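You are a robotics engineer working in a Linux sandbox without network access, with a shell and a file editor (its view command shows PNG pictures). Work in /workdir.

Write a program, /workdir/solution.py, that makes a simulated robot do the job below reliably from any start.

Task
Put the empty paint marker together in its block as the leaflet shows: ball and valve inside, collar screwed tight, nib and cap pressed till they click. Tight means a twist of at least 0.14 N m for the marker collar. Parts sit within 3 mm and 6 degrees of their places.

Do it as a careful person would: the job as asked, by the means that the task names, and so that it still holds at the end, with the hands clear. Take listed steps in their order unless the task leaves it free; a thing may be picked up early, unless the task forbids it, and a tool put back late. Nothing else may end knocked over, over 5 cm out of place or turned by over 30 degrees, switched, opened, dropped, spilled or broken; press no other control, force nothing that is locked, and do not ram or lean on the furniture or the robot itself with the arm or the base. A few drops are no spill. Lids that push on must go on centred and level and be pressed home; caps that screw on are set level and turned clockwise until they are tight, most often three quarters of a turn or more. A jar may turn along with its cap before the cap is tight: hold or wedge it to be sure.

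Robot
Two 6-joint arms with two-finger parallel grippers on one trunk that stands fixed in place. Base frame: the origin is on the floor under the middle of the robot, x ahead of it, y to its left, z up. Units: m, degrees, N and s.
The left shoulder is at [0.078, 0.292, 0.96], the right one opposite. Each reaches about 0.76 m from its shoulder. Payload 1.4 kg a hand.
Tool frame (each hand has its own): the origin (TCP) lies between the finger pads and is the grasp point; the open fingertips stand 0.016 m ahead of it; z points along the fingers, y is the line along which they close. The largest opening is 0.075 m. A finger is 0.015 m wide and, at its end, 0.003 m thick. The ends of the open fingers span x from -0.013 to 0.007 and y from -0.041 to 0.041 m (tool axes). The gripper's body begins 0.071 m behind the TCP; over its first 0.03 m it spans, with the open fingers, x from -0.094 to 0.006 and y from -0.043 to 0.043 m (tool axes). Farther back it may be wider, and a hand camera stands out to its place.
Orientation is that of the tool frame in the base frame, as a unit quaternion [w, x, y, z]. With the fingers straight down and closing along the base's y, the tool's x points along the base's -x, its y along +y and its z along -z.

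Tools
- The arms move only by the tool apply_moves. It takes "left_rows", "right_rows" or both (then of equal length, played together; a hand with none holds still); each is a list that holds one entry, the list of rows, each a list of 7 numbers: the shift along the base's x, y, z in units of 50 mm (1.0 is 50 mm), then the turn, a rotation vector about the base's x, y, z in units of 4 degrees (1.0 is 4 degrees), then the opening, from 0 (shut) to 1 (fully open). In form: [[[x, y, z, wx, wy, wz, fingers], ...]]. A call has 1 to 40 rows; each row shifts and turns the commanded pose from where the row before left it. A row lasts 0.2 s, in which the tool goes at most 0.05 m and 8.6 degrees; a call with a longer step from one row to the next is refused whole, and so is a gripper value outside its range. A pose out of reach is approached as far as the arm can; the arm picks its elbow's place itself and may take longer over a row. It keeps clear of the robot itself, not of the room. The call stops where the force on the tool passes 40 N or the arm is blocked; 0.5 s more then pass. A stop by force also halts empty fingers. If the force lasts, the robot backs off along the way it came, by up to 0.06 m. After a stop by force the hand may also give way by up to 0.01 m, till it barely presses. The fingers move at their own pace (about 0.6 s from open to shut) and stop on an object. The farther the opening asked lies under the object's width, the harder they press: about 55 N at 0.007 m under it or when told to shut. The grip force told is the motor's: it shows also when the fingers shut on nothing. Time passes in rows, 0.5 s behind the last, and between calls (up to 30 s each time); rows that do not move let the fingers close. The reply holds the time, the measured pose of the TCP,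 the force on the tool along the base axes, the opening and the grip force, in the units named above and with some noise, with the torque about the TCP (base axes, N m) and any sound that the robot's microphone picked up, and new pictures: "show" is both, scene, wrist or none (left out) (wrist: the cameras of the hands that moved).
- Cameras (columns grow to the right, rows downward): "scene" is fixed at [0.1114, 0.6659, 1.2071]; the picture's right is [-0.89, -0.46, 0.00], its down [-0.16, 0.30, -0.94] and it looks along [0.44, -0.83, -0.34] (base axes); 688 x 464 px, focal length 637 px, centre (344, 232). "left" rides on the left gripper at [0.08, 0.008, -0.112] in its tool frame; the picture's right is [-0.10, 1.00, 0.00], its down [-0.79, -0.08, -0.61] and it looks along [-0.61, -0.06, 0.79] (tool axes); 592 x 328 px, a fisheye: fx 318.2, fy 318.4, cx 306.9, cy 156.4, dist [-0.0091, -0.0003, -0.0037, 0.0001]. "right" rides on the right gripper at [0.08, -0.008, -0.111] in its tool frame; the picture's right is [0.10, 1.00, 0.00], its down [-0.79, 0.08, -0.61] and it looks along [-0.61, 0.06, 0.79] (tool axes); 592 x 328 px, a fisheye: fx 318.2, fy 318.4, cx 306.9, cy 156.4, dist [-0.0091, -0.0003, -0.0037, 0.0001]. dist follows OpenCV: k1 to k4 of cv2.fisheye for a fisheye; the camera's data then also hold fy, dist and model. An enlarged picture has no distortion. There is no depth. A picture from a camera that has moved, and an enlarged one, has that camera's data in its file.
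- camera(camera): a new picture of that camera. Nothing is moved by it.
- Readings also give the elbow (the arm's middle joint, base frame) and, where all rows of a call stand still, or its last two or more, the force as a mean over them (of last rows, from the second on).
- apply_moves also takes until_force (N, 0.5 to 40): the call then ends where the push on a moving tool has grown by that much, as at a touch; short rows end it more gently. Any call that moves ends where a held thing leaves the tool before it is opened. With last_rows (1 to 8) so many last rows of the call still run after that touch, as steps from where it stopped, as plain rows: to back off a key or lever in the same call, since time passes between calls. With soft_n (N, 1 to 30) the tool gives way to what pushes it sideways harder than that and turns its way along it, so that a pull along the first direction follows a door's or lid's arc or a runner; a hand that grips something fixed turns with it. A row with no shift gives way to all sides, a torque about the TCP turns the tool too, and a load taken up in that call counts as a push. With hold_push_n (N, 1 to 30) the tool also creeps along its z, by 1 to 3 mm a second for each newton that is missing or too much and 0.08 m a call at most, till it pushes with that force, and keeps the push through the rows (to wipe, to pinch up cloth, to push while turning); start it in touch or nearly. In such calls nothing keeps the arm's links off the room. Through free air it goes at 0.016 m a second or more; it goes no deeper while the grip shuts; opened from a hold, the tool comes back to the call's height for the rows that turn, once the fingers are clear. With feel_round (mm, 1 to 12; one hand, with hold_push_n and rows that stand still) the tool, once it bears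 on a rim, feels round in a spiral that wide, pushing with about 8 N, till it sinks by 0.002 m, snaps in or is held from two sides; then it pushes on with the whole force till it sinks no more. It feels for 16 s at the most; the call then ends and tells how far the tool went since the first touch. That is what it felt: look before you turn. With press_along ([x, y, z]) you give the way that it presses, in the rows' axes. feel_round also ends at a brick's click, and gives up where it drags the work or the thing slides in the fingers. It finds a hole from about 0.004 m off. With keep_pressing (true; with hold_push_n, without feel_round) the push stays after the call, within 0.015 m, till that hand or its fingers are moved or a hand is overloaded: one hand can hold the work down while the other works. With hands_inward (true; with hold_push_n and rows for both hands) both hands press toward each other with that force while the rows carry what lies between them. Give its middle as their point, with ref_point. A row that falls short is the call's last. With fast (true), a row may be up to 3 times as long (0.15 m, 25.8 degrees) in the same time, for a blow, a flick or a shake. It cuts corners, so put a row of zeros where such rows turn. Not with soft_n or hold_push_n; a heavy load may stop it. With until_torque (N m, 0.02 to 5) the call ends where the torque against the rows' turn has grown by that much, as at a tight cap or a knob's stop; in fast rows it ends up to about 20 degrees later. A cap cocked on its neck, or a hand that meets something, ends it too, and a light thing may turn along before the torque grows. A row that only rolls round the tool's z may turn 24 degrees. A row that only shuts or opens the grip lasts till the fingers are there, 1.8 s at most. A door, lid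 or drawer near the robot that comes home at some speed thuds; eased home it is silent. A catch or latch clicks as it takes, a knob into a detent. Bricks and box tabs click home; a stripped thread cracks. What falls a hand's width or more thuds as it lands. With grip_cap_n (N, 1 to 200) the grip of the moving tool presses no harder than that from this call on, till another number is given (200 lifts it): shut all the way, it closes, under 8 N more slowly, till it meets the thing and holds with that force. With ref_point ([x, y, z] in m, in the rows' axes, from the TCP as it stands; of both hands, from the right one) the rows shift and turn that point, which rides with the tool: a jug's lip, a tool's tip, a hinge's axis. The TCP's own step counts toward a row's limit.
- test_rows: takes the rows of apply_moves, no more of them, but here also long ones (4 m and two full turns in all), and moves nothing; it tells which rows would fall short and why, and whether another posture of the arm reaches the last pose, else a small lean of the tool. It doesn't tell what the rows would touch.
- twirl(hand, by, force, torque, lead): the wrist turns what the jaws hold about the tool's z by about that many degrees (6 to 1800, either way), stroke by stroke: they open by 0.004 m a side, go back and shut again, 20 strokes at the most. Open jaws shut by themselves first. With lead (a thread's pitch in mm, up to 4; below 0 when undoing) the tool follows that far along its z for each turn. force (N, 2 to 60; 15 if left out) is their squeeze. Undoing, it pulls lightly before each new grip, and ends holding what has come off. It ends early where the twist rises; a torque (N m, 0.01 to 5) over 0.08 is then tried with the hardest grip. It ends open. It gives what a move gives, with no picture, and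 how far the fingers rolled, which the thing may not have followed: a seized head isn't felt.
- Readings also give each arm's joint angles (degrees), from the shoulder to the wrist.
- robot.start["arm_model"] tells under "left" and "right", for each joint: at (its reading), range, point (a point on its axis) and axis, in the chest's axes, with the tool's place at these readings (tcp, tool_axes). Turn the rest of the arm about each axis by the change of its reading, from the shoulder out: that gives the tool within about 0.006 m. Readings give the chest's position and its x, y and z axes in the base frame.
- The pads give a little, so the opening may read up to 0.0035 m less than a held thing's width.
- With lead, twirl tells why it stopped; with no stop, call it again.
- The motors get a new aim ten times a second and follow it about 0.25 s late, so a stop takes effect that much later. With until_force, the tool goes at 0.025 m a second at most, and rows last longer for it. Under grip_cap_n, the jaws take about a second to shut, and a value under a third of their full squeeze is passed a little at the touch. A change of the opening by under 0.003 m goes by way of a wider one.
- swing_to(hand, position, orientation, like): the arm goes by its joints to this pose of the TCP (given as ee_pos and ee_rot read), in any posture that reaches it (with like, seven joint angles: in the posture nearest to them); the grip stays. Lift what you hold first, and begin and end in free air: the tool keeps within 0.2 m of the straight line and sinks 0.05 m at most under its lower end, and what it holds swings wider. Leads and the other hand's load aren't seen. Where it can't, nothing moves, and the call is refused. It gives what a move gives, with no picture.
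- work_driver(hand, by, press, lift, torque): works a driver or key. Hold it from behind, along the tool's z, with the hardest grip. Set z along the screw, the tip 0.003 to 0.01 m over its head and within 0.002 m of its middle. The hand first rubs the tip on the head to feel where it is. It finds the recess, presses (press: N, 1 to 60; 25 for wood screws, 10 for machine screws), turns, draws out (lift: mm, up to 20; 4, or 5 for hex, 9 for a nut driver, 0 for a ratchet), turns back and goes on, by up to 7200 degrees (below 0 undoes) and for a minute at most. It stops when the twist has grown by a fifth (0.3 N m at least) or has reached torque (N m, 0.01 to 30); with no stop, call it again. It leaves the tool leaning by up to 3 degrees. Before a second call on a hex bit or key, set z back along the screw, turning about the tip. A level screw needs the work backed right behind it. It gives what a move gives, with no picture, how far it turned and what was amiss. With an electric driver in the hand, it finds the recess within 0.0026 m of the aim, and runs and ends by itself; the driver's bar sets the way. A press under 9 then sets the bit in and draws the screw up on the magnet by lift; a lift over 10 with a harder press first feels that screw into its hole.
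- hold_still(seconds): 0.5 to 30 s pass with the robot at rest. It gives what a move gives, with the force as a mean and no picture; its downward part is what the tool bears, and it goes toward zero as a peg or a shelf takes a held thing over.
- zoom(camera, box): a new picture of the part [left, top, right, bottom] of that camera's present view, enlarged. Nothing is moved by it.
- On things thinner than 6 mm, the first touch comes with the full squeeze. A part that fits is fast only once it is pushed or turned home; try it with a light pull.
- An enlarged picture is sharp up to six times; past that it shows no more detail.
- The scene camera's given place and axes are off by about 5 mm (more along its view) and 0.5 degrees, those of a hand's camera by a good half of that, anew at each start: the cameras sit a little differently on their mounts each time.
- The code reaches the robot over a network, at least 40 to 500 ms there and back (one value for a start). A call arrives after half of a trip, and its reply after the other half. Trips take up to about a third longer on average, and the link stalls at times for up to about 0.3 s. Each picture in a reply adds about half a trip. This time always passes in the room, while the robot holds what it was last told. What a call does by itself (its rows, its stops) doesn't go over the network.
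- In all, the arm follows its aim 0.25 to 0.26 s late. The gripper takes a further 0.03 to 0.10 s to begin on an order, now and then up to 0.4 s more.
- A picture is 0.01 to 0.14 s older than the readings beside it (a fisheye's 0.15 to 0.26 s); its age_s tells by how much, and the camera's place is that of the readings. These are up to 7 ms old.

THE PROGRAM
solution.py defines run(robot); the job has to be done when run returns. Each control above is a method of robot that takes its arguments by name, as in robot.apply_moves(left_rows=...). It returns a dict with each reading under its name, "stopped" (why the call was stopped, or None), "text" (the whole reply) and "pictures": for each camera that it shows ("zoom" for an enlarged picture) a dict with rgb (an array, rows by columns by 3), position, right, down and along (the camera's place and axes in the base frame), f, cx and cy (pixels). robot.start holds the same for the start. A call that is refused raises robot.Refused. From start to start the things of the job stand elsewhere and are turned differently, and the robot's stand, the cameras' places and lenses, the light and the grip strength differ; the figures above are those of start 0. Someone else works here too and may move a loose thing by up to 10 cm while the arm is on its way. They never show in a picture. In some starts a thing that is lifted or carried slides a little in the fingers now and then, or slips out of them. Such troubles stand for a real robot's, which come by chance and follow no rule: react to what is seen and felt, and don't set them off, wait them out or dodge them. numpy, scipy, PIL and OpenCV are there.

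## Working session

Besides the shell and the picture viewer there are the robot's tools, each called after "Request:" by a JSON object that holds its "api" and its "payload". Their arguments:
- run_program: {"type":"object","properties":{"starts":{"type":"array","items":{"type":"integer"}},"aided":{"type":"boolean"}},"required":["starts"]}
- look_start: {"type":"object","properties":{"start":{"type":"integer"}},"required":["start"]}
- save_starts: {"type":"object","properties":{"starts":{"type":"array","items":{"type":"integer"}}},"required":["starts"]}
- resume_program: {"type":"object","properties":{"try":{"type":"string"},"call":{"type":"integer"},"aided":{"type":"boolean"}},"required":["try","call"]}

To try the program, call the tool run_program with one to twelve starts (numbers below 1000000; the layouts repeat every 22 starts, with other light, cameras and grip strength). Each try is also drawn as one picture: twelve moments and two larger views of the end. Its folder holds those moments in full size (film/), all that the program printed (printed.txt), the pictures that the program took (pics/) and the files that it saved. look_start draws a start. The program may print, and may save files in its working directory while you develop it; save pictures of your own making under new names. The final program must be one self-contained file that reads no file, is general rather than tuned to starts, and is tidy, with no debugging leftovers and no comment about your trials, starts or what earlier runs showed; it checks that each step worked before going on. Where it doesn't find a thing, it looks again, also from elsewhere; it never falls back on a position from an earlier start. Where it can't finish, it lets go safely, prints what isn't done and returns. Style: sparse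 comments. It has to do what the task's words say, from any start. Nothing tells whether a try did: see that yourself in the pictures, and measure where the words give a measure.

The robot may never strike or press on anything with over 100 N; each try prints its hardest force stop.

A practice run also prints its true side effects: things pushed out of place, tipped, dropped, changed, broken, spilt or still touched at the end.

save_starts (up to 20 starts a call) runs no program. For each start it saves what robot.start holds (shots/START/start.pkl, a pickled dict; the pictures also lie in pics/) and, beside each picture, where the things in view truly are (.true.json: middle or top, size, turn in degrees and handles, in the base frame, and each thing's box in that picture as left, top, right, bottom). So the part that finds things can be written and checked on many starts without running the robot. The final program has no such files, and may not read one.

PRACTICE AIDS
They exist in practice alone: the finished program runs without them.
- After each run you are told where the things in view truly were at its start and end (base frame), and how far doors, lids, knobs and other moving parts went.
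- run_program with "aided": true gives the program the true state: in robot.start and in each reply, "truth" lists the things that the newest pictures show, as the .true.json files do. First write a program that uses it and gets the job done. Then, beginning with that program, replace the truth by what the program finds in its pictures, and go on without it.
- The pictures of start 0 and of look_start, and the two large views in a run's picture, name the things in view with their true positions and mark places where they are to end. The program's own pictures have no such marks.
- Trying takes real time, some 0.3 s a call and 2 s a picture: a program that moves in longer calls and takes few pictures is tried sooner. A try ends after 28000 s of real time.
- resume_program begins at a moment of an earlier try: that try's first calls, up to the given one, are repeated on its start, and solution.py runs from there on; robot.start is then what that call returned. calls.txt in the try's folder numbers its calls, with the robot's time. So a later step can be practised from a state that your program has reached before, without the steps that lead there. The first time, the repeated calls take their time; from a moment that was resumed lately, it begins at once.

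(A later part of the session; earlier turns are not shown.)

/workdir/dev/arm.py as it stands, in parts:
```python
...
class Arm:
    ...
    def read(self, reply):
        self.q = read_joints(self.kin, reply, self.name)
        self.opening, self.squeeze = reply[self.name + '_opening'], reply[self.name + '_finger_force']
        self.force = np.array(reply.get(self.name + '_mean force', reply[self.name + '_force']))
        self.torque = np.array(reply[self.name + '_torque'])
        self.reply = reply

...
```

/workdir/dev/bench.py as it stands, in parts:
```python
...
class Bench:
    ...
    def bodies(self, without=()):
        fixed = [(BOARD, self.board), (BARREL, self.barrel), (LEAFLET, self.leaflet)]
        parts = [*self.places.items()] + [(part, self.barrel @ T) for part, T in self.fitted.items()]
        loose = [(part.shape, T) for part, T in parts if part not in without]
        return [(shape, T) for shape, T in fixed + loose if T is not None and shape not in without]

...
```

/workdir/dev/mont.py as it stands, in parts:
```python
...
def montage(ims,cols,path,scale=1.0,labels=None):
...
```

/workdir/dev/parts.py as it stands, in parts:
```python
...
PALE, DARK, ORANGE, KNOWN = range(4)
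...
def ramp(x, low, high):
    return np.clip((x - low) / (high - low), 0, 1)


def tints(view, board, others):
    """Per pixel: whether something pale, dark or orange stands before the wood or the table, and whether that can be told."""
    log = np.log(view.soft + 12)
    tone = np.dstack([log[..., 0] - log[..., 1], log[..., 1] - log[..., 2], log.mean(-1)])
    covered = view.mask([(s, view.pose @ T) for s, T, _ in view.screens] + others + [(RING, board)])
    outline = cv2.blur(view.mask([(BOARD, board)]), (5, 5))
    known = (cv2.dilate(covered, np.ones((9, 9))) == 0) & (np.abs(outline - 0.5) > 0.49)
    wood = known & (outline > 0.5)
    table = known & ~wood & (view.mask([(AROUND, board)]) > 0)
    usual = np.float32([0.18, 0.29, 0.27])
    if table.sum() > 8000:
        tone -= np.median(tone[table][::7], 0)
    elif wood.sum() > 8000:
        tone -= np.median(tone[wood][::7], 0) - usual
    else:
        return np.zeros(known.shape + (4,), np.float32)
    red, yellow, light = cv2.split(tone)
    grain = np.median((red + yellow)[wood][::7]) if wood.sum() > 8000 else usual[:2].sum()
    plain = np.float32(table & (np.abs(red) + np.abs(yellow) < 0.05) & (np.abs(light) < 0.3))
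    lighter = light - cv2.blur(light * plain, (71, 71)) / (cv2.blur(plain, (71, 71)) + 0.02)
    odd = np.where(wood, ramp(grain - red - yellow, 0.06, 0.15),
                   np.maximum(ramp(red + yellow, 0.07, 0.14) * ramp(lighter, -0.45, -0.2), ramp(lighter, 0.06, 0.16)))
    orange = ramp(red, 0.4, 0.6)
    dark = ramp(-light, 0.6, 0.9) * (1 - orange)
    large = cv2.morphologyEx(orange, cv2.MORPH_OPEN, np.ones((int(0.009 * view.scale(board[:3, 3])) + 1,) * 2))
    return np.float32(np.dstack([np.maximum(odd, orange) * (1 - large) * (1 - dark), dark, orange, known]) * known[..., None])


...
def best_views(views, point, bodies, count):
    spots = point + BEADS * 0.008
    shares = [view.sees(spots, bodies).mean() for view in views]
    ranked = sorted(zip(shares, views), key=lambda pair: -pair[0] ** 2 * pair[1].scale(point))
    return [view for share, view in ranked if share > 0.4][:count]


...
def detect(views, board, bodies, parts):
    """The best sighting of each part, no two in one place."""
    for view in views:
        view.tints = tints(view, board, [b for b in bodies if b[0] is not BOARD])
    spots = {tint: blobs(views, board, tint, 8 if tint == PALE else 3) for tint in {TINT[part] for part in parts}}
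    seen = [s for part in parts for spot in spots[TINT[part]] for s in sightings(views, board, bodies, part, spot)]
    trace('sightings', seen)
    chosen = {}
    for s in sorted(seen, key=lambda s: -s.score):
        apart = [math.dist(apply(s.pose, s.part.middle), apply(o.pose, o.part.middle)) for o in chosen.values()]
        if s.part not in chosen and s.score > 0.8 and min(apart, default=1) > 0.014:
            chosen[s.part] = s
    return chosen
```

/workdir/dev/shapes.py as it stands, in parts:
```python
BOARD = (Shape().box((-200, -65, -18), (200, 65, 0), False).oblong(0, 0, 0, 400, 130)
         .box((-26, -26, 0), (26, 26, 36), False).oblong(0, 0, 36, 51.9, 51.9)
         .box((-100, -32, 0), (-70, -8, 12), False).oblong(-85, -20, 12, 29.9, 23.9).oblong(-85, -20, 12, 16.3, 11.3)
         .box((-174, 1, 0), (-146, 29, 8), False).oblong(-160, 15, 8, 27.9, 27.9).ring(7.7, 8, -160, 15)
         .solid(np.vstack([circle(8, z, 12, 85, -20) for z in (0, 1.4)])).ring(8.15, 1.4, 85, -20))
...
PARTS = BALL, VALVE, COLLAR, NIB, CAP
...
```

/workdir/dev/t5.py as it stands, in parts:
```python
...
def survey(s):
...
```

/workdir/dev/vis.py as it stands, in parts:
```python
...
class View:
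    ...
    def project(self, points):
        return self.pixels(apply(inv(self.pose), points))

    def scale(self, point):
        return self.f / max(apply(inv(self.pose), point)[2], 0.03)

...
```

```bash
cd /workdir && cat dev/plan.py dev/job.py
```

```text
# ---------------------------------------------------------------- choosing grasps

Grasp = collections.namedtuple('Grasp', 'arm hold width gape away')
PINCHES = (((0, 0, 0.009), 0.0), ((0, 0, 0.0122), 1.0), ((0.0025, 0, 0.0125), 1.5), ((-0.003, 0, 0.0125), 1.5))
TURN_AT = 0.13


def holding(height, yaw, tilt, pinch=PINCHES[0][0]):
    """The tool's pose in the frame of a part that it pinches at that height."""
    return frame(tool_axes(yaw, tilt), height * UP) @ frame(None, -np.array(pinch))


def strain(arm, T):
    """A cost for the posture at a pose: small in the middle of the arm's reach, infinite outside."""
    q = arm.reach(T, 3 * DEG)
    return math.inf if q is None else (6 * DEG / arm.slack(q)) ** 2 + 0.3 * (q[4] - math.pi / 2) ** 2 + 0.15 * q[5] ** 2


def level_frame(part, T):
    """The same place, with a round part's x axis turned as far up as it goes."""
    if part is BALL:
        return frame(None, apply(T, part.waist * UP) - part.waist * UP)
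    if part is NIB or abs(T[2, 2]) > 0.9:
        return T
    y = unit(np.cross(T[:3, 2], UP))
    return frame(np.c_[np.cross(y, T[:3, 2]), y, T[:3, 2]], T[:3, 3])


def holds(part, T):
    """(cost, tool pose in the part's frame, width) of the grasps that leave the part's foot free."""
    base = inv(T) @ level_frame(part, T)
    for yaw, tilt, (pinch, cost) in itertools.product(np.arange(0, 360, 90 if part is NIB else 15),
                                                      np.arange(-50, 96, 5), PINCHES):
        hold = base @ holding(part.waist, yaw * DEG, tilt * DEG, pinch)
        yield cost + ((tilt - 22) / 45) ** 2, hold, part.widths[int(yaw % 180 == 0)]


class Planner:
    def __init__(self, bench):
        self.bench = bench

    def way_in(self, arm, T, width, room):
        """The opening and the direction with which the hand can come to a grasp, and a cost for tightness."""
        for spare, away in itertools.product((0.016, 0.009), (unit(UP - T[:3, 2]), UP, -T[:3, 2])):
            gape, least = min(width + spare, FULL), 1.0
            for d in (0, 0.012, 0.03, 0.06 / max(away[2], 0.6)):
                q = arm.reach(shifted(T, d * away), 2 * DEG)
                if q is None:
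                    break
                spheres = arm.spheres(arm.joints(T, q) if d == 0 else q, gape)
                spheres[:, 3] += np.clip(0.1 * (np.linalg.norm(spheres[:, :3] - T[:3, 3], axis=1) - 0.03), 0, 0.006)
                things, floor, _ = room(spheres)
                least = min(least, things)
                if things < 0.0015 or floor < 0.0003:
                    break
            else:
                return gape, away, 0.004 / min(least, 0.01) + (spare < 0.01)
        return None

    def best(self, options, check):
        """The cheapest of (cost, ...) options once check has added its own cost or refused."""
        best = math.inf, None
        for cost, *option in sorted(options, key=lambda o: o[0])[:1500]:
            if cost + 0.4 >= best[0]:
                break
            extra, result = check(*option) or (math.inf, None)
            best = min(best, (cost + extra, result), key=lambda b: b[0])
        return best

    def goals(self, part):
        """Poses in which the part enters the marker."""
        base = self.bench.base(part)
        return [base @ level(0, 0, part.entry, yaw * DEG) for yaw in range(0, 360, 180 if part is NIB else 15)]

    def delivery(self, arm, part, hold, room):
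        def check(goal):
            least = 1.0
            for rise in (0, 0.03, -min(part.entry - part.seat, part.waist + 0.01)):
                q = arm.reach(shifted(goal @ hold, rise * UP), 2 * DEG)
                if q is None:
                    return None
                least = min(least, *room(arm.spheres(q, 0.04)))
            return (0.008 / min(least, 0.02), goal) if least > 0.008 else None
        return self.best([(strain(arm, shifted(goal @ hold, 0.01 * UP)), goal) for goal in self.goals(part)], check)

    def grasp(self, part, T):
        """The best grasp with which the part can be both picked up and put in, and its cost."""
        bench, known, options = self.bench, {}, []
        rooms = {arm: bench.obstacles(arm, [part], False) for arm in bench.arms}
        beside = {arm: bench.obstacles(arm, [part, BARREL, *bench.fitted], False) for arm in bench.arms}
        for cost, hold, width in holds(part, T):
            tool = T @ hold
            if tool[2, 2] > -0.3 or abs(tool[2, 1]) > 0.6:
                continue
            for arm in bench.arms:
                total = cost + 8 * tool[2, 1] ** 2 + strain(arm, tool)
                if total < math.inf:
                    key = arm, *hold[2, :3].round(2), *hold[0, :3].round(2) * (part is NIB)
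                    if key not in known:
                        known[key] = self.delivery(arm, part, hold, beside[arm])[0]
                    options.append((total + known[key], arm, hold, width))

        def check(arm, hold, width):
            way = self.way_in(arm, T @ hold, width, rooms[arm])
            return way and (way[2], Grasp(arm, hold, width, *way[:2]))
        return self.best(options, check)

    def postures(self, arm, poses, opening):
        """For each pose (cost, the arm's spheres), or None where it is out of reach or too near to something."""
        room = self.bench.obstacles(arm, [BARREL, *self.bench.fitted], False)
        for T in poses:
            cost = strain(arm, T)
            spheres = arm.spheres(arm.reach(T, 0), opening) if cost < 3 else None
            yield (cost, spheres) if cost < 3 and room(spheres).min() > 0.008 else None

    def twist(self):
        """Who holds the barrel and how, and who turns the collar: at which tilt, from which yaw to which."""
        barrel, yaws, options = self.bench.barrel, np.arange(-200, 201, 10) * DEG, []
        for turner in self.bench.arms:
            holder = turner.mate
            ahead = bearing(barrel[:3, 3] - turner.kin.point[0]) - bearing(barrel[:3, 0])
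            turns = {tilt: list(self.postures(turner, [barrel @ holding(TURN_AT, ahead + y, tilt) for y in yaws], 0.036))
                     for tilt in np.array([-30, -15, 0, 15, 30, 45, 57]) * DEG}
            grips = [holding((height + 12 * (tilt < 0)) * MM, yaw * DEG, tilt * DEG, (0, 0, 0.0105))
                     for height in (50, 62) for yaw in range(0, 360, 12) for tilt in (-70, -62, -54, 70, 77)]
            fronts = self.postures(holder, [barrel @ T for T in grips], 0.034)
            backs = self.postures(holder, [barrel @ shifted(T, -0.04 * T[:3, 2]) for T in grips], 0.042)
            for T, front, back in zip(grips, fronts, backs):
                for tilt, stances in turns.items() if front and back else ():
                    run = []
                    for yaw, stance in zip(ahead + yaws, stances):
                        room = spacing(stance[1], front[1]) if stance else 0
                        run = run[-11:] + [stance[0] + (0.02 / room) ** 2] if room > 0.009 else []
                        for n in range(3, len(run) + 1):
                            cost = 12 / (n - 1) + sum(run[-n:]) / n + 0.5 * front[0] + abs(tilt)
                            options.append((cost, holder, T, turner, tilt, yaw, yaw - (n - 1) * 10 * DEG))
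        if not options:
            raise Trouble('found no way to hold the barrel while the collar is turned')
        trace('note', 'twist cost', min(o[0] for o in options))
        return min(options, key=lambda o: o[0])[1:]

    def pressing(self, part):
        """The grasp on a part in the marker with which an arm gives way least as it presses down."""
        bench, options = self.bench, []
        T = bench.barrel @ bench.fitted[part]
        for arm, yaw, tilt in itertools.product(bench.arms, range(0, 360, 90 if part is NIB else 15), range(-30, 55, 3)):
            hold = holding(part.waist, yaw * DEG, tilt * DEG)
            q = arm.reach(T @ hold, 3 * DEG)
            if q is not None and arm.reach(shifted(T @ hold, 0.03 * UP), 4 * DEG) is not None:
                give = 25 * arm.effort(q, T[:3, 3]) / (10 * DEG)
                options.append((2 * give[3:] @ give[3:] + strain(arm, T @ hold), arm, hold, part.widths[int(yaw % 180 == 0)]))
        rooms = {arm: bench.obstacles(arm, [BARREL, *bench.fitted], False) for arm in bench.arms}

        def check(arm, hold, width):
            if rooms[arm](arm.spheres(arm.reach(T @ hold, 0), width + 0.012)).min() > 0.01:
                return 0, Grasp(arm, hold, width, width + 0.012, UP)
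        return self.best(options, check)[1]


# ---------------------------------------------------------------- the job

RESTING = [0.004, 0.004, 0.0002, 0.003, 0.003, 0.2]


class Job:
    def __init__(self, robot, bench):
        self.robot, self.bench, self.planner = robot, bench, Planner(bench)
        self.done = []

    def go(self, arm, T, opening=None):
        q = arm.reach(T, 0.0)
        if q is None:
            raise Trouble(f'a pose is out of the {arm.name} arm\'s reach')
        self.bench.travel(arm, arm.joints(T, q), opening)

    def recheck(self, arm, part):
        bench = self.bench
        bench.look(arm)
        view = bench.look(arm, apply(bench.places[part], part.middle), 0.042)
        T, fit = refine([view], part.shape, bench.places[part], RESTING, (0.004, 0.001), bench.bodies())
        trace('fitted', 'recheck', [view], part.shape, bench.places[part], T, fit)
        if mean_support(fit) < 0.4:
            raise Trouble(f'the {part.name} is no longer where it was')
        bench.places[part] = T

    def pick(self, part, grasp):
        bench, arm = self.bench, grasp.arm
        bench.park(arm.mate)
        far = 0.06 / max(grasp.away[2], 0.6) * grasp.away
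        self.go(arm, shifted(bench.places[part] @ grasp.hold, far), grasp.gape)
        self.recheck(arm, part)
        arm.glide(shifted(bench.places[part] @ grasp.hold, 0.015 * grasp.away))
        self.recheck(arm, part)
        T = bench.places[part] @ grasp.hold
        arm.glide(T, 0.003)
        arm.settle(T, (0, 0, 0.012), 0.0008, 0.0008)
        arm.grip(0.0, 12)
        if abs(arm.opening + 0.001 - grasp.width) > 0.003:
            raise Trouble(f'the fingers missed the {part.name}')
        arm.grip(0.0, 15 if part is BALL else 35)
        trace('note', 'gripped', part.name, arm.opening, arm.squeeze)
        arm.load = part, inv(arm.pose()) @ bench.places.pop(part)
        arm.glide(shifted(arm.pose(), 0.015 * UP), 0.004)
        arm.glide(shifted(T, far))

    def watch(self, eyes, height):
        """Pictures of the marker at that height, with which the barrel's lean in its block is brought up to date."""
        bench, views = self.bench, []
        for eye in eyes:
            bench.look(eye)
            views.append(bench.look(eye, apply(bench.barrel, height * UP), 0.055))
        rigid = [(BARREL, np.eye(4))] + [(COLLAR.shape, bench.fitted.get(COLLAR))] * (COLLAR in self.done)
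        terms = [(view, shape, lambda x, T=T: nudge(bench.board, x) @ T) for view in views for shape, T in rigid]
        held = [(arm.load[0].shape, arm.pose() @ arm.load[1]) for arm in bench.arms if arm.load]
        fit = fit_edges(terms, [0.0002, 0.0002, 0.0001, 0.008, 0.008, 1e-4], 0.005, bench.bodies() + held, 3)
        bench.barrel = nudge(bench.board, fit.x)
        trace('note', 'watch', fit.x * 1000, fit.support)
        return views

    def gauge(self, part, eyes):
        """Measures where a part sits in the marker. Returns how far above its seat, or None if it is not there."""
        bench = self.bench
        views = self.watch(eyes, bench.fitted[part][2, 3] + 0.02)
        upright = bench.barrel @ level(0, 0, bench.fitted[part][2, 3], bearing(bench.fitted[part][:, 0]))
        T, fit = refine(views, part.shape, upright, [0.0001, 0.0001, 0.003, 0.003, 0.003, 1e-4], (0.004,), bench.bodies())
        trace('fitted', 'gauge', views, part.shape, bench.barrel, T, fit)
        if mean_support(fit) < 0.45:
            return None
        bench.fitted[part] = inv(bench.barrel) @ T
        return (inv(bench.base(part)) @ T)[2, 3] - part.seat

    def sight(self, arm):
        part, hold = arm.load
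        held = arm.pose() @ hold
        views = self.watch((arm, arm.mate), held[2, 3] - self.bench.barrel[2, 3])
        held = arm.pose() @ hold
        T, fit = refine(views, part.shape, held, [0.003] * 3 + [0.1 * (part is not BALL) + 1e-4] * 2 + [0.1 * (part is NIB) + 1e-4], (0.005, 0.002, 0.001), self.bench.bodies())
        trace('fitted', 'held', views, part.shape, held, T, fit)
        arm.load = part, inv(arm.pose()) @ T

    def bring(self, arm, part):
        bench, watcher = self.bench, arm.mate
        goal = self.planner.delivery(arm, part, inv(arm.load[1]), bench.obstacles(arm, [BARREL, *bench.fitted], False))[1]
        goal = inv(bench.base(part)) @ goal

        def above(height, aside=(0, 0)):
            return bench.base(part) @ shifted(goal, (*aside, height)) @ inv(arm.load[1])
        self.go(arm, above(0.03))
        arm.glide(above(0.008))
        spot = apply(bench.base(part), (part.entry - 0.02) * UP)
        own = bearing(spot - apply(arm.pose(), arm.mount[:3, 3]))
        side = min((own + 90 * DEG, own - 90 * DEG), key=lambda a: abs(wrap(a - bearing(spot - watcher.kin.point[0]))))
        bench.go_look(watcher, spot, 0.24, 60 * DEG, side, without=[BARREL, *bench.fitted])
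        self.sight(arm)
        arm.glide(above(0.003), 0.002)
        self.sight(arm)
        arm.settle(above(0.002), arm.load[1][:3, 3], 0.0005, 0.001)
        return above

    def foot(self, arm):
        """Where the held part's foot is, from the place at which it enters."""
        part, hold = arm.load
        return (inv(self.bench.base(part)) @ arm.pose() @ hold)[:3, 3] - part.entry * UP

    def lower(self, arm, above, depth, patience=14):
        """Lets the held part down in short steps, feeling about where it catches. Returns how deep it got."""
        trim, stalls, deepest = np.zeros(2), 0, self.foot(arm)[2]
        while stalls < (patience if deepest > -0.003 else 4) and deepest > 0.001 - depth:
            now = self.foot(arm)
            if stalls:
                seek = 0.0004 * math.sqrt(max(stalls - 3, 0)) * np.array([math.cos(2.4 * stalls), math.sin(2.4 * stalls)])
                trim = np.clip(trim + 0.7 * (seek - now[:2]), -0.003, 0.003)
            arm.glide(above(max(min(now[2], deepest + 0.001) - 0.003, -depth - 0.001), trim), 0.001)
            now = self.foot(arm)
            trace('note', 'lower', stalls, now * 1000, trim * 1000, arm.force)
            stalls += 1
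            if now[2] < deepest - 0.001:
                trim, stalls, deepest = np.zeros(2), 0, now[2]
        return -self.foot(arm)[2]

    def swing(self, arm, poses, rest=True):
        path = [arm.q]
        for T in poses:
            path.append(arm.joints(T, path[-1]))
        stopped = arm.follow(path[1:], rest)
        if stopped:
            raise Trouble(f'the {arm.name} arm was stopped: {stopped}')

    def screw(self):
        """Runs the collar down with a grip that slips early, then tightens it by the measured twist."""
        bench = self.bench
        holder, grip, turner, tilt, first, last = self.planner.twist()
        bench.park(turner)
        back = -(bench.barrel @ grip)[:3, 2]
        self.go(holder, shifted(bench.barrel @ grip, 0.04 * back), 0.042)
        for distance in (0.015, 0):
            bench.look(holder)
            holder.glide(shifted(bench.barrel @ grip, distance * back), 0.004)
        holder.settle(bench.barrel @ grip, (0, 0, 0.0105), 0.0007, 0.003)
        holder.grip(0.0, 55)

        def arc(a, b, step):
            return [bench.barrel @ holding(TURN_AT, y, tilt) for y in np.linspace(a, b, int(abs(b - a) / step) + 2)[1:]]
        self.go(turner, shifted(arc(first, first, 1)[0], 0.04 * UP), 0.034)
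        bench.look(turner)
        turner.glide(arc(first, first, 1)[0])
        idle, spent, firm, tight = [], 0.0, 0.0, False
        while not tight:
            above = self.gauge(COLLAR, [turner])
            if above is None or spent > 5 * 2 * math.pi:
                raise Trouble('the collar does not run down its thread')
            turner.settle(arc(first, first, 1)[0], PINCHES[0][0], 0.001, 0.0025)
            yaw = first
            if above > 0.0004 and spent < 3.3 * 2 * math.pi:
                turner.grip(0.0, 14)
                self.swing(turner, arc(first, last, 7 * DEG), False)
                idle.append(turner.torque[2])
                yaw = last
            else:
                turner.grip(0.0, 42)
                twist = 0.0
                while yaw > last and not tight:
                    step = (8 if twist < 0.1 else 3) * DEG
                    self.swing(turner, arc(yaw, yaw - step, 4.1 * DEG), False)
                    yaw, twist = yaw - step, turner.torque[2] - np.median(idle or [0.1])
                    firm = firm + step if twist > 0.17 else 0.0
                    tight = twist > 0.28 or firm > 20 * DEG
                    trace('note', 'twist', twist, holder.torque[2])
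            spent += first - yaw
            turner.relax(0.034)
            if not tight:
                self.swing(turner, arc(yaw, first, 7.5 * DEG))
        turner.glide(shifted(turner.pose(), 0.04 * UP))
        holder.relax(0.042)
        holder.glide(shifted(holder.pose(), 0.04 * back))
        self.done.append(COLLAR)
        trace('note', 'collar above', self.gauge(COLLAR, bench.arms), idle)

    def find_slot(self, arm):
        bench = self.bench
        bench.park(arm.mate)
        top = apply(bench.base(NIB), NIB.entry * UP)
        bench.go_look(arm, top, 0.21, 25 * DEG, without=[BARREL, *bench.fitted])
        self.watch([arm], 0.11)
        view = bench.picture(arm, top, 0.025)
        disc = np.vstack([circle(r, 45, 72) for r in np.arange(5, 10.1, 0.5)]) * MM
        tone = view.sample(view.soft, view.project(apply(bench.base(NIB), disc)))
        rim = np.median(tone[-72:], 0)
        odd = np.minimum(np.abs(np.log((tone + 4) / (rim + 4))).mean(1), 0.4)
        yaws = np.arange(0, 180, 2) * DEG
        scores = [np.corrcoef(odd, (np.abs(disc @ rot(yaw * UP))[:, :2] < [0.0079, 0.0054]).all(1))[0, 1] for yaw in yaws]
        T0 = bench.base(NIB) @ level(0, 0, 0, yaws[np.argmax(scores)])
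        T, fit = refine([view], SLOT, T0, [0.0003] * 3 + [1e-3, 1e-3, 0.1], (0.001,), step=4.0)
        trace('fitted', 'slot', [view], SLOT, T0, T, fit)
        trace('note', 'slot', max(scores), bearing(T[:3, 0]) / DEG)
        bench.fitted[COLLAR] = bench.fitted[COLLAR] @ level(0, 0, 0, gap(bench.base(NIB), T)[5])
```

```bash
cd /workdir && for f in dbg e8 e11 e12 e13 t5 t11 show; do echo "#### $f"; cat dev/$f.py; done; cat dev/par.sh
```

```text
#### dbg

import pickle,time
np.set_printoptions(precision=2,suppress=True,linewidth=200)
LOG=open('log.txt','w')
def say(*a): print(*a,file=LOG,flush=True)
def trace(kind,*a):
    if kind=='sent' and (x:=[l for l in a[1]['text'].split('\n') if not l.startswith(('left','right','chest','clock','stops so far'))]): say('REPLY',a[1]['clock'],x)
    if kind=='registered': say('reg',a[0] and a[0].name,a[2].support,a[2].counts,a[2].x*1000)
    if kind=='settled': say('settled',a[1],a[2]*1000)
N=[0]; SENT=[]
def draw(view,bodies,col=(0,255,0)):
    im=(255*(view.rgb/255.)**.7).astype(np.uint8)
    for s,T in bodies:
        for u in view.outline(s,T,bodies,6)[1]: cv2.circle(im,tuple(np.round(u).astype(int)),1,col,-1)
    return im
_trace=trace
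def trace(kind,*a):
    if kind=='registered' and a[2].support[0]>.6 and np.abs(a[2].x[:3]).max()<.0015: return
    _trace(kind,*a)
    if kind=='sent': SENT.append((a[0].name,a[0].q,a[0].aim,a[0].force,a[0].torque,a[0].kin.jacobian(a[0].q)[1]))
    if kind=='note': say(*a)
    if kind=='fitted':
        tag,views,shape,T0,T,fit=a; N[0]+=1
        say('fit',N[0],tag,gap(T0,T)*[1e3,1e3,1e3,57,57,57],fit.support,fit.counts)
        cv2.imwrite(f'f{N[0]:03d}_{tag}.jpg',np.hstack([cv2.resize(draw(v,[(shape,T)]),(592,592))[::-1,::-1,::-1] for v in views]))
def from_truth(b,robot):
    TR={t['name']:t for t in robot.start['truth']}; B=TR['marker filling board']
    W=b.board@inv(level(*B['centre'][:2],.758,B['yaw']*DEG))
    for p in PARTS:
        t=[t for n,t in TR.items() if n.endswith(p.name)][0]
        b.places[p]=W@level(*t['centre'][:2],t['foot_top_z'][0],t['yaw']*DEG)
class Counter:
    def __init__(s,r,n=0): s.r=r; s.n=n; s.start=r.start; s.Refused=r.Refused; s.seen={}
    def __getattr__(s,k):
        def f(**kw):
            s.n+=1; out=getattr(s.r,k)(**kw); s.last=out
            if 'truth' in out: s.truth={t['name'].split()[-1]:t for t in out['truth']}; [s.seen.setdefault(k,[]).append(t) for k,t in s.truth.items()]
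            return out
        return f
def _named(robot): return dict(robot=robot,**{k:v for k,v in globals().items() if isinstance(v,(Part,Shape,type)) and k[0].isupper() and getattr(v,'__module__',__name__)==__name__})
def checkpoint(name,robot,obj):
    ids={id(v):k for k,v in _named(robot).items()}
    class P(pickle.Pickler):
        def persistent_id(s,o): return ids.get(id(o))
    with open(f'ck_{name}.pkl','wb') as f: P(f).dump((robot.n,obj))
    say('CHECKPOINT',name,robot.n)
def restore(path,robot):
    names=_named(robot)
    class U(pickle.Unpickler):
        def persistent_load(s,k): return names[k]
    n,obj=U(open(path,'rb')).load()
    if robot: robot.n=n
    return obj
def true(robot,*names):
    robot.zoom(camera='scene',box=[0,0,688,464])
    return {n:[robot.truth[n][k] for k in ('centre','yaw','tilt')] for n in names if n in robot.truth}
#### e8
def run(robot):
    robot=Counter(robot)
    b=setup(robot); from_truth(b,robot); J=Job(robot,b)
    import os; say('can read',os.path.exists('/workdir/dev/dbg.py'),os.getcwd())
    checkpoint('setup',robot,J)
    for part in PARTS[:3]:
        t=time.process_time(); cost,g=J.planner.grasp(part,b.places[part]); say('##',part.name,cost,time.process_time()-t,g.arm.name,g.hold[:3].ravel(),g.gape,g.away)
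        J.pick(part,g); a=g.arm; w=a.mate
        above=J.bring(a,part)
        if part is not BALL: J.lower(a,above,.012 if part is VALVE else .018)
        b.fitted.append(part); b.places[part]=b.barrel@frame(None,part.seat*UP) if part is not COLLAR else a.pose()@a.load[1]
        if part is COLLAR: checkpoint('collar_held',robot,J)
        a.grip(g.width+.012); a.load=None
        a.glide(shifted(a.pose(),.04*UP))
    say(true(robot,'collar','barrel','valve','nib','cap'))
    checkpoint('collar',robot,J)
#### e11
def run(robot):
    robot=Counter(robot); J=restore('/workdir/runs/016_start1/ck_collar.pkl',robot); b=J.bench; J.done=[]
    b.fitted={p:inv(b.barrel)@b.places.pop(p) for p in b.fitted}
    J.screw(); say(true(robot,'collar','barrel'))
    J.find_slot(b.arms[0])
    checkpoint('tight',robot,J)
    for part in PARTS[3:]:
        cost,g=J.planner.grasp(part,b.places[part]); say('##',part.name,cost,g.arm.name,g.hold[:3].ravel(),g.gape,g.away)
        J.pick(part,g); a=g.arm; w=a.mate
        above=J.bring(a,part)
        checkpoint(part.name,robot,J)
        J.lower(a,above,part.entry-part.seat+.003)
        a.grip(0,55); q=a.q; T=a.pose()@a.load[1]; spot=T[:3,3]; b.picture(w,spot,.05)
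        for F in range(4,41,4):
            if F==4: push=a.effort(np.array([0,0,-1.,0,0,0]),spot)
            st=a.send([q+a.lead(0)+push*F]*3)
            say('press',F,J.foot(a)*1000,a.force,true(robot,part.name),[k for k in a.reply if not k.startswith(('left','right','chest'))] if F==4 else '')
            if st or 'click' in a.reply['text']: say(a.reply['text'][-300:],a.reply.keys()); break
        a.send([q+a.lead(0)]*2); a.relax(g.width+.012); a.load=None
        b.fitted[part]=inv(b.barrel)@T; a.glide(shifted(a.pose(),.04*UP)); say('above',J.gauge(part,b.arms),true(robot,'nib','cap','collar'))
#### e12
def press(J,robot,part):
    b=J.bench; g=J.planner.pressing(part); a=g.arm; T=b.barrel@b.fitted[part]; say(a.name,g.hold[2])
    b.park(a.mate); J.go(a,shifted(T@g.hold,.03*UP),g.gape); J.gauge(part,[a]); T=b.barrel@b.fitted[part]
    a.glide(T@g.hold,.004); a.settle(T@g.hold,(0,0,.009),.0008,.001); a.grip(0,200); q=a.q; push=a.effort(q,T[:3,3]); P=a.pose(); say('push',push/DEG)
    checkpoint('press'+part.name,robot,(J,a))
    for F in range(2,27,2):
        st=a.send([q+a.lead(0)+push*F]*3)
        say('press',F,gap(P,a.pose())[:3]*1000,a.force,(q+a.lead(0)+push*F-a.q)/DEG)
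        if st or 'heard' in a.reply['text']: say(list(a.reply.keys())[-6:]); break
    a.send([q+a.lead(0)]*2); a.relax(g.gape); a.glide(shifted(a.pose(),.03*UP)); say('above',J.gauge(part,[a]),true(robot,'nib','cap','collar'))
def run(robot):
    robot=Counter(robot); J=restore('/workdir/runs/020_start1/ck_nib.pkl',robot); b=J.bench
    for part in PARTS[3:]:
        if part is CAP:
            cost,g=J.planner.grasp(part,b.places[part]); J.pick(part,g); a=g.arm
            above=J.bring(a,part)
            J.lower(a,above,.0125); J.sight(a); a.settle(above(-.017),a.load[1][:3,3],.0004,.001)
        else:
            a=b.arms[0]; G=inv(b.base(part))@a.pose()@a.load[1]; G=level(0,0,part.entry,round(bearing(G[:,0])/math.pi)*math.pi)
            above=lambda h,s=(0,0): b.base(part)@shifted(G,(*s,h))@inv(a.load[1])
        J.lower(a,above,part.entry-part.seat-.005)
        T=a.pose()@a.load[1]; a.relax(a.opening+.012); a.load=None
        b.fitted[part]=inv(b.barrel)@T; b.fitted[part][2,3]=.091+part.seat+.002; a.glide(shifted(a.pose(),.03*UP)); say('above',J.gauge(part,b.arms),true(robot,'nib','cap','collar'))
        press(J,robot,part)
#### e13
def run(robot):
    robot=Counter(robot); b=Bench(robot); views=Scout(b).prepare()
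    for v in views: del v.soft
    b.lenses={k:dict(p,rgb=p['rgb'][:,:,:1]) for k,p in b.lenses.items()}
    checkpoint('survey',robot,(b,views,robot.seen))
#### t5
import sys,os;sys.path.insert(0,'/workdir/dev'); os.makedirs('/tmp/w',exist_ok=True); os.chdir('/tmp/w')
import dv;globals().update(dv.load(*os.environ.get('LIB','kin vis shapes find parts arm bench survey plan job dbg').split()))
dv.say=print
def survey(s):
    b,views,seen=restore(glob.glob(f'/workdir/runs/02[45]_start{s}/ck_survey.pkl')[0],None)
    for v in views: v.soft=cv2.GaussianBlur(v.rgb.astype(np.float32),(0,0),0.8)
    B=(seen.get('board') or seen['barrel'])[0]; W=b.board@inv(level(*B['centre'][:2],.758,B['yaw']*DEG)); tr={}
    for p in PARTS:
        if p.name in seen:
            t=seen[p.name][-1]; tr[p]=dict(c=apply(W,t['centre']),tilt=t['tilt'],yaw=t['yaw']*DEG+bearing(W[:,0]),moved=t['centre']!=seen[p.name][0]['centre'])
    return b,views,tr
#### t11
exec(open('/workdir/dev/t5.py').read())
ALL=[]
dv.trace=lambda k,*a: ALL.append(a[0])
for s in (range(int(sys.argv[1]),22,2) if len(sys.argv)<3 else list(map(int,sys.argv[2:]))[int(sys.argv[1])::2]):
    b,views,tr=survey(s); t=time.time()
    ch=detect(views,b.board,b.bodies(),PARTS); out=[]
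    for p in PARTS:
        if p not in ch: out.append(p.name+' MISSING'); continue
        c=ch[p]; err=math.dist(apply(c.pose,p.middle),tr[p]['c'])*1000
        far=max([x.score for x in ALL[-1] if x.part is p and math.dist(apply(x.pose,p.middle),tr[p]['c'])>.025],default=0)
        alt=max([x.score for x in ALL[-1] if x.part is p and math.dist(apply(x.pose,p.middle),tr[p]['c'])<.025 and x.pose[:3,2]@c.pose[:3,2]<.7],default=0)
        out.append(f"{p.name[:3]}{'L' if c.pose[2,2]<.5 else ' '} {c.score:.2f}/{far:.1f}/{alt:.2f} {err:.0f}{'!!' if err>2.5 else '  '}")
    print(f'{s:2}',' '.join(out),f'{time.time()-t:.0f}s')
    b.places={p:c.pose for p,c in ch.items()}
    class N: n=0
    for a in b.arms: a.reply=None
    dv.say=lambda *a:0; b.robot=None; checkpoint(f'L{s}',N,b)
#### show
import sys,glob,cv2,numpy as np
sys.path.insert(0,'dev'); from mont import montage
d=glob.glob('runs/'+sys.argv[1]+'*')[0] if not sys.argv[1].count('_') else 'runs/'+sys.argv[1]
P=sorted(glob.glob(d+'/pics/*.png')); ims=[];lab=[]
import json
for k in sys.argv[3:]:
    if k[0]=='f':
        f=glob.glob(d+'/f%03d_*.jpg'%int(k[1:]))[0]; im=cv2.imread(f)[...,::-1]
        for i in range(0,im.shape[1],592): ims.append(im[:,i:i+592]); lab.append(f.split('/')[-1])
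    elif k[0]=='m':
        f=sorted(glob.glob(d+'/film/*'))[int(k[1:])]; ims.append(cv2.imread(f)[...,::-1]); lab.append(f.split('/')[-1])
    else:
        f=P[int(k)]; im=cv2.imread(f)[...,::-1]; im=(255*(im/255.)**.7).astype(np.uint8)
        if json.load(open(f[:-3]+'json'))['down'][2]>0: im=im[::-1,::-1]
        ims.append(im); lab.append(f.split('/')[-1])
S=int(sys.argv[2]); ims=[cv2.resize(np.ascontiguousarray(i),None,fx=S/max(i.shape),fy=S/max(i.shape),interpolation=cv2.INTER_AREA) for i in ims]
montage(ims,min(len(ims),1600//S),'dev/m1.png',1,lab)
#!/bin/bash
export OMP_NUM_THREADS=1 OPENBLAS_NUM_THREADS=1
f=$1; shift
python $f 0 "$@" > /tmp/o0 2>&1 & python $f 1 "$@" >/tmp/o1 2>&1; wait; cat /tmp/o0 /tmp/o1
```

```bash
cd /workdir && cat dev/dv.py dev/mont.py; ls runs | tail -30; ls runs/024_start2 runs/025_start1* | head -40; ls /tmp/w | head -40
```

```text
import sys,glob,pickle,json,time,os
sys.path.insert(0,'/workdir/dev')
from mont import montage
def load(*names):
    src=''.join(open(f'/workdir/dev/{n}.py').read() for n in names)
    open('/tmp/lib_%d.py'%len(names),'w').write(src)
    exec(compile(src,'/tmp/lib_%d.py'%len(names),'exec'),globals())
    np.set_printoptions(precision=2,suppress=True,linewidth=200)
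    return globals()
def campose(p): 
    u,_,vt=np.linalg.svd(np.array([p['right'],p['down'],p['along']]).T)
    return frame(u@vt,p['position'])
def loadpic(path):
    p=json.load(open(path[:-4]+'.json')); p['rgb']=cv2.imread(path)[...,::-1].copy(); return p
def draw(view,bodies,step=5.0,k=1,gamma=1,col=(0,255,0)):
    im=np.ascontiguousarray(view.rgb.copy())
    if gamma!=1: im=(255*(im/255.)**gamma).astype(np.uint8)
    if k!=1: im=cv2.resize(im,None,fx=k,fy=k,interpolation=cv2.INTER_CUBIC)
    for s,T in bodies:
        for u in view.outline(s,T,bodies,step)[1]:
            u=np.round((u+.5)*k-.5).astype(int); im[u[1],u[0]]=col
    return im
def mkview(d):
    sc=[]
    for sd,T,g in d['screens']:
        s=Shape(); s.__dict__.update(sd); sc.append((s,T,g))
    v=View(d,d['pose'],sc); v.tag=d['tag']; v.d=d
    return v
import pickle,json,numpy as np,cv2,sys
def montage(ims,cols,path,scale=1.0,labels=None):
    ims=[cv2.resize(i,None,fx=scale,fy=scale,interpolation=cv2.INTER_AREA if scale<1 else cv2.INTER_CUBIC) if scale!=1 else i.copy() for i in ims]
    h=max(i.shape[0] for i in ims);w=max(i.shape[1] for i in ims)
    rows=(len(ims)+cols-1)//cols
    M=np.zeros((rows*h,cols*w,3),np.uint8)
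    for k,i in enumerate(ims):
        i=np.ascontiguousarray(i)
        if labels: cv2.putText(i,str(labels[k]),(3,14),0,0.5,(255,255,0),1)
        M[k//cols*h:k//cols*h+i.shape[0],k%cols*w:k%cols*w+i.shape[1]]=i
    cv2.imwrite(path,M[...,::-1])
016_start10
017_start1
018_start1
019_start1
020_start1
021_start1
022_start1
023_start1
024_start0
024_start1
024_start10
024_start2
024_start3
024_start4
024_start5
024_start6
024_start7
024_start8
024_start9
025_start11
025_start12
025_start13
025_start14
025_start15
025_start16
025_start17
025_start18
025_start19
025_start20
025_start21
runs/024_start2:
calls.txt
ck_survey.pkl
film
film.png
log.txt
pics
printed.txt
solution.py

runs/025_start11:
calls.txt
ck_survey.pkl
film
film.png
log.txt
pics
printed.txt
solution.py

runs/025_start12:
calls.txt
ck_survey.pkl
film
film.png
log.txt
pics
printed.txt
solution.py

runs/025_start13:
calls.txt
ck_survey.pkl
film
film.png
log.txt
pics
printed.txt
solution.py

ck_L0.pkl
ck_L1.pkl
ck_L10.pkl
ck_L11.pkl
ck_L12.pkl
ck_L13.pkl
ck_L14.pkl
ck_L15.pkl
ck_L16.pkl
ck_L17.pkl
ck_L18.pkl
ck_L19.pkl
ck_L2.pkl
ck_L20.pkl
ck_L21.pkl
ck_L3.pkl
ck_L4.pkl
ck_L5.pkl
ck_L6.pkl
ck_L7.pkl
ck_L8.pkl
ck_L9.pkl
log.txt
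```

```bash
cd /workdir && cat > dev/t12.py <<'E'
exec(open('/workdir/dev/t5.py').read())
dv.trace=lambda *a:0
ims=[];lab=[]
P={p.name:p for p in PARTS}[sys.argv[1]]
for s in map(int,sys.argv[2:]):
    b,views,tr=survey(s); c=tr[P]['c']
    vs=best_views(views,c,b.bodies(),4)
    for v in vs:
        t=tints(v,b.board,[x for x in b.bodies() if x[0] is not BOARD])
        u=v.project(c); h=int(.045*v.scale(c))
        crop=lambda im: cv2.resize(cv2.getRectSubPix(np.ascontiguousarray(im),(2*h,2*h),tuple(map(float,u))),(190,190),interpolation=cv2.INTER_CUBIC)[::-1,::-1]
        ims+= [crop(v.rgb),crop(np.uint8(255*(t[...,[2,0,1]]*.8+.2*(1-t[...,3:]))))]; lab+=[s,'']
    ims+=[ims[-1]*0]*(8-2*len(vs)); lab+=['']*(8-2*len(vs))
montage(ims,8,'/workdir/dev/m1.png',1,lab)
E
rm -f dev/m1.png; python dev/t12.py collar 2 5 9 12 13 20
```

```text
(no output)
```

View /workdir/dev/m1.png

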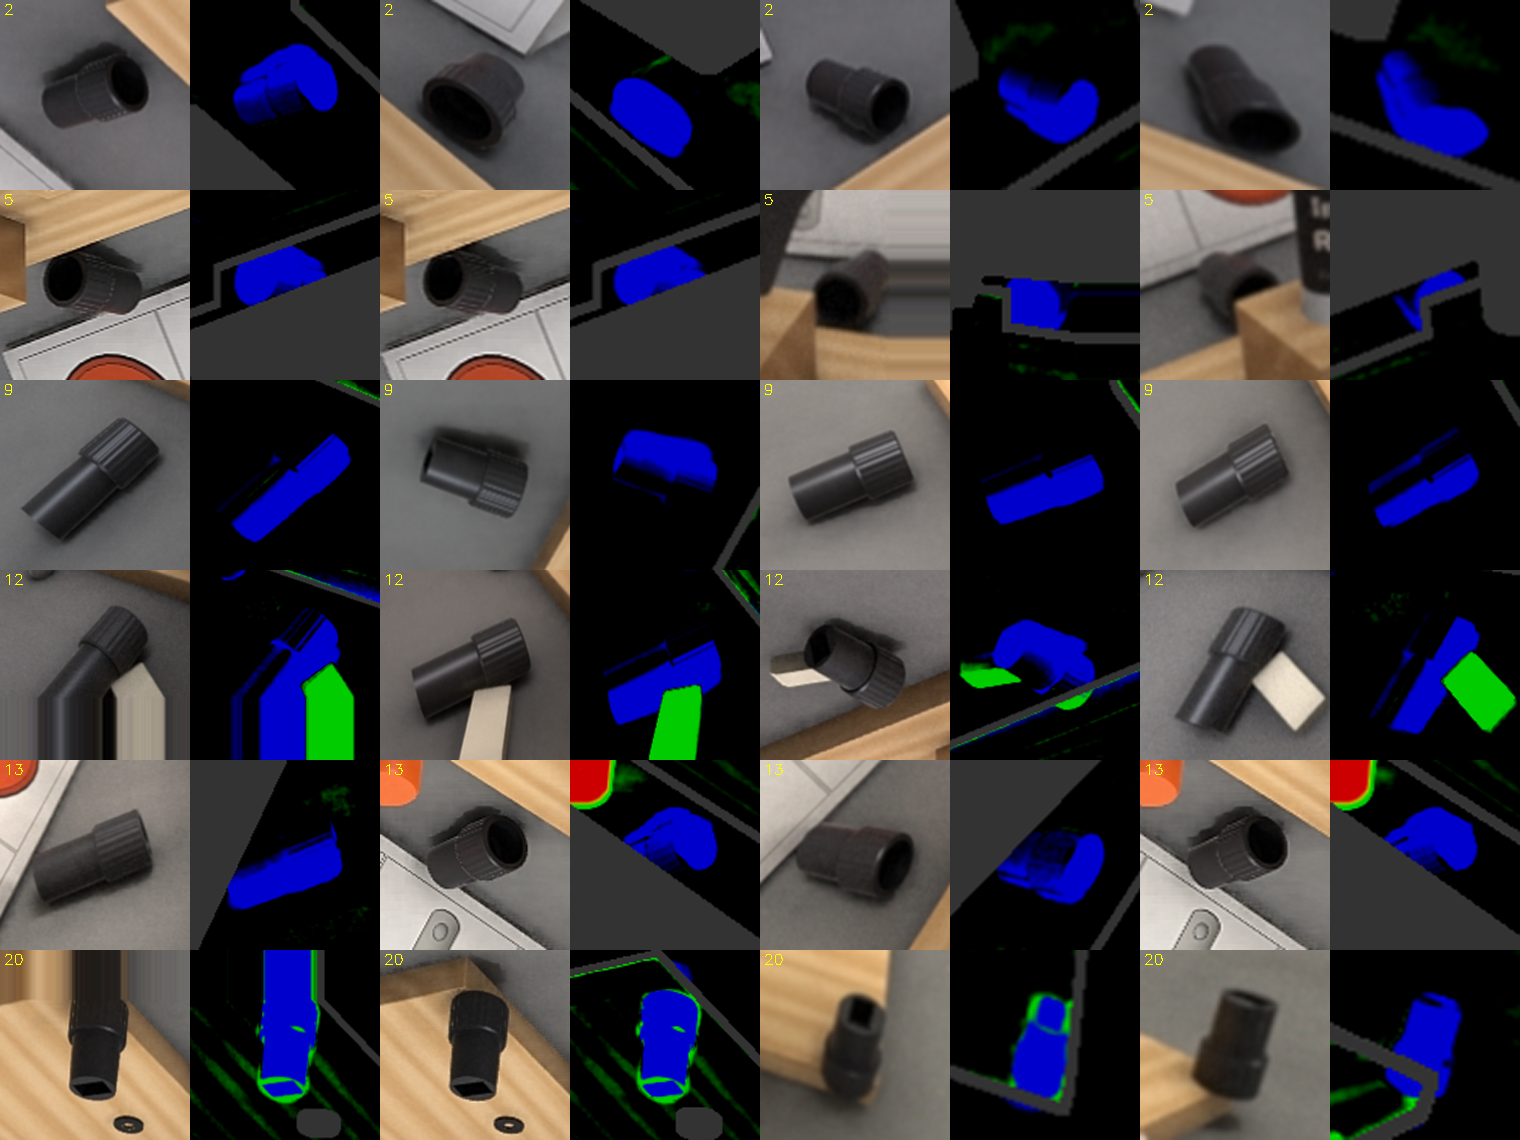

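```bash
cd /workdir && python - <<'E'
s=open('dev/parts.py').read()
s=s.replace("dark = ramp(-light, 0.6, 0.9) * (1 - orange)","dark = ramp(-lighter, 0.15, 0.45) * ramp(red + yellow, 0.36, 0.24)")
s=s.replace("8 if tint == PALE else 3)","3 if tint == ORANGE else 8)")
open('dev/parts.py','w').write(s)
E
dev/par.sh dev/t11.py | sort -n
```

```text
 0 bal  1.38/1.0/0.00 0   val  1.75/1.2/0.00 1   col  1.54/1.0/1.09 1   nib  1.76/1.4/0.00 0   cap  1.87/0.0/1.69 0   7s
 1 bal  0.92/1.0/0.00 4!! val  1.46/1.1/1.41 1   col  1.36/0.8/0.92 1   nib  1.60/1.4/0.00 0   cap  1.88/0.0/1.63 0   8s
 2 bal  1.30/1.0/0.00 3!! val  1.72/1.3/0.00 1   colL 1.33/0.9/1.12 1   nib  1.84/1.5/1.04 1   cap  1.89/0.6/1.63 0   8s
 3 bal  1.20/1.0/0.00 4!! val  1.75/1.4/0.00 1   col  1.51/0.7/1.06 1   nibL 1.78/1.3/1.75 1   cap  1.82/0.0/1.60 1   8s
 4 bal  1.31/1.0/0.00 1   val  1.63/1.1/0.00 1   col  0.92/0.9/0.89 569!! nib  1.60/1.3/0.00 0   cap  1.76/0.0/1.59 0   7s
 5 bal  1.42/1.0/0.00 2   val  1.44/1.2/0.00 0   colL 0.98/0.8/0.98 17!! nibL 1.51/1.0/1.46 0   capL 1.79/0.0/1.71 2   8s
 6 bal  1.36/1.1/0.00 2   val  1.56/1.1/0.00 1   col  1.55/0.8/1.12 1   nib  1.73/1.2/1.03 1   cap  1.82/0.0/1.58 1   6s
 7 bal  1.42/0.9/0.00 2   val  1.67/1.3/0.00 1   col  1.64/0.9/1.19 1   nib  1.79/1.3/0.00 0   cap  1.82/0.0/1.63 0   7s
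 8 bal  1.22/0.9/0.00 3!! val  1.75/1.3/1.28 1   colL 1.13/0.9/1.03 6!! nib  1.75/1.4/0.00 1   cap  1.83/0.5/1.61 1   7s
 9 bal  1.35/1.0/0.00 1   valL 1.35/1.2/1.16 1   colL 1.24/0.7/1.08 1   nib  1.69/1.1/0.00 1   capL 1.82/0.0/1.80 1   7s
10 bal  1.14/0.8/0.00 2   val  1.70/0.9/1.01 1   colL 0.96/1.0/0.00 378!! nib  1.42/1.3/0.00 1   cap  1.86/0.0/1.63 1   8s
11 bal  1.24/1.0/0.00 2   val  1.71/1.2/0.00 1   col  1.28/0.7/0.91 1   nib  1.62/1.4/0.00 0   capL 1.83/0.0/1.70 1   7s
12 bal  1.42/0.8/0.00 1   val  1.47/1.1/0.00 1   colL 0.88/0.9/0.86 206!! nibL 1.32/1.1/1.31 1   cap  1.73/0.0/1.55 1   7s
13 bal  1.18/0.9/0.00 3!! val  1.66/1.1/0.00 1   colL 0.95/0.9/0.93 453!! nib  1.52/1.4/0.00 1   cap  1.88/0.4/1.69 1   6s
14 bal  1.33/1.1/0.00 1   val  1.68/1.2/0.00 1   col  1.63/0.8/1.21 1   nib  1.75/1.4/0.00 1   cap  1.65/0.0/1.46 0   8s
15 bal  1.37/1.0/0.00 2   val  1.73/1.3/0.00 1   colL 0.87/0.8/0.74 17!! nib  1.75/1.5/0.00 0   capL 1.82/0.0/1.81 1   8s
16 bal  1.41/0.8/0.00 1   valL 1.47/1.3/1.13 1   col  1.48/0.9/1.10 1   nib  1.73/1.3/0.00 0   capL 1.75/0.0/1.71 1   7s
17 bal  1.41/1.0/0.00 2   val  1.74/1.3/0.00 1   col  1.58/0.8/1.16 1   nib  1.78/1.4/0.00 0   cap  1.85/0.0/1.66 1   6s
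18 bal  1.17/0.9/0.00 3!! val  1.46/1.2/0.00 1   col  1.36/0.9/0.92 1   nib  1.22/1.3/0.00 6!! cap  1.65/0.0/1.46 1   7s
19 bal  1.19/0.8/0.00 3!! val  1.47/1.1/0.00 1   collar MISSING nib  1.69/1.1/0.00 0   cap  1.78/0.4/1.56 1   8s
20 bal  1.39/0.8/0.00 0   valL 0.91/1.2/0.00 188!! col  1.70/0.9/1.25 1   nib  1.59/0.7/0.86 1   capL 1.83/0.0/1.78 0   8s
21 bal  1.41/0.9/0.00 1   val  1.66/1.0/0.00 1   colL 1.34/0.9/1.22 2   nib  1.24/1.3/0.69 1   capL 1.76/0.0/1.75 1   7s
```

```bash
cd /workdir && rm -f dev/m1.png; python dev/t12.py collar 4 10 12 13 15 19
```

```text
(no output)
```

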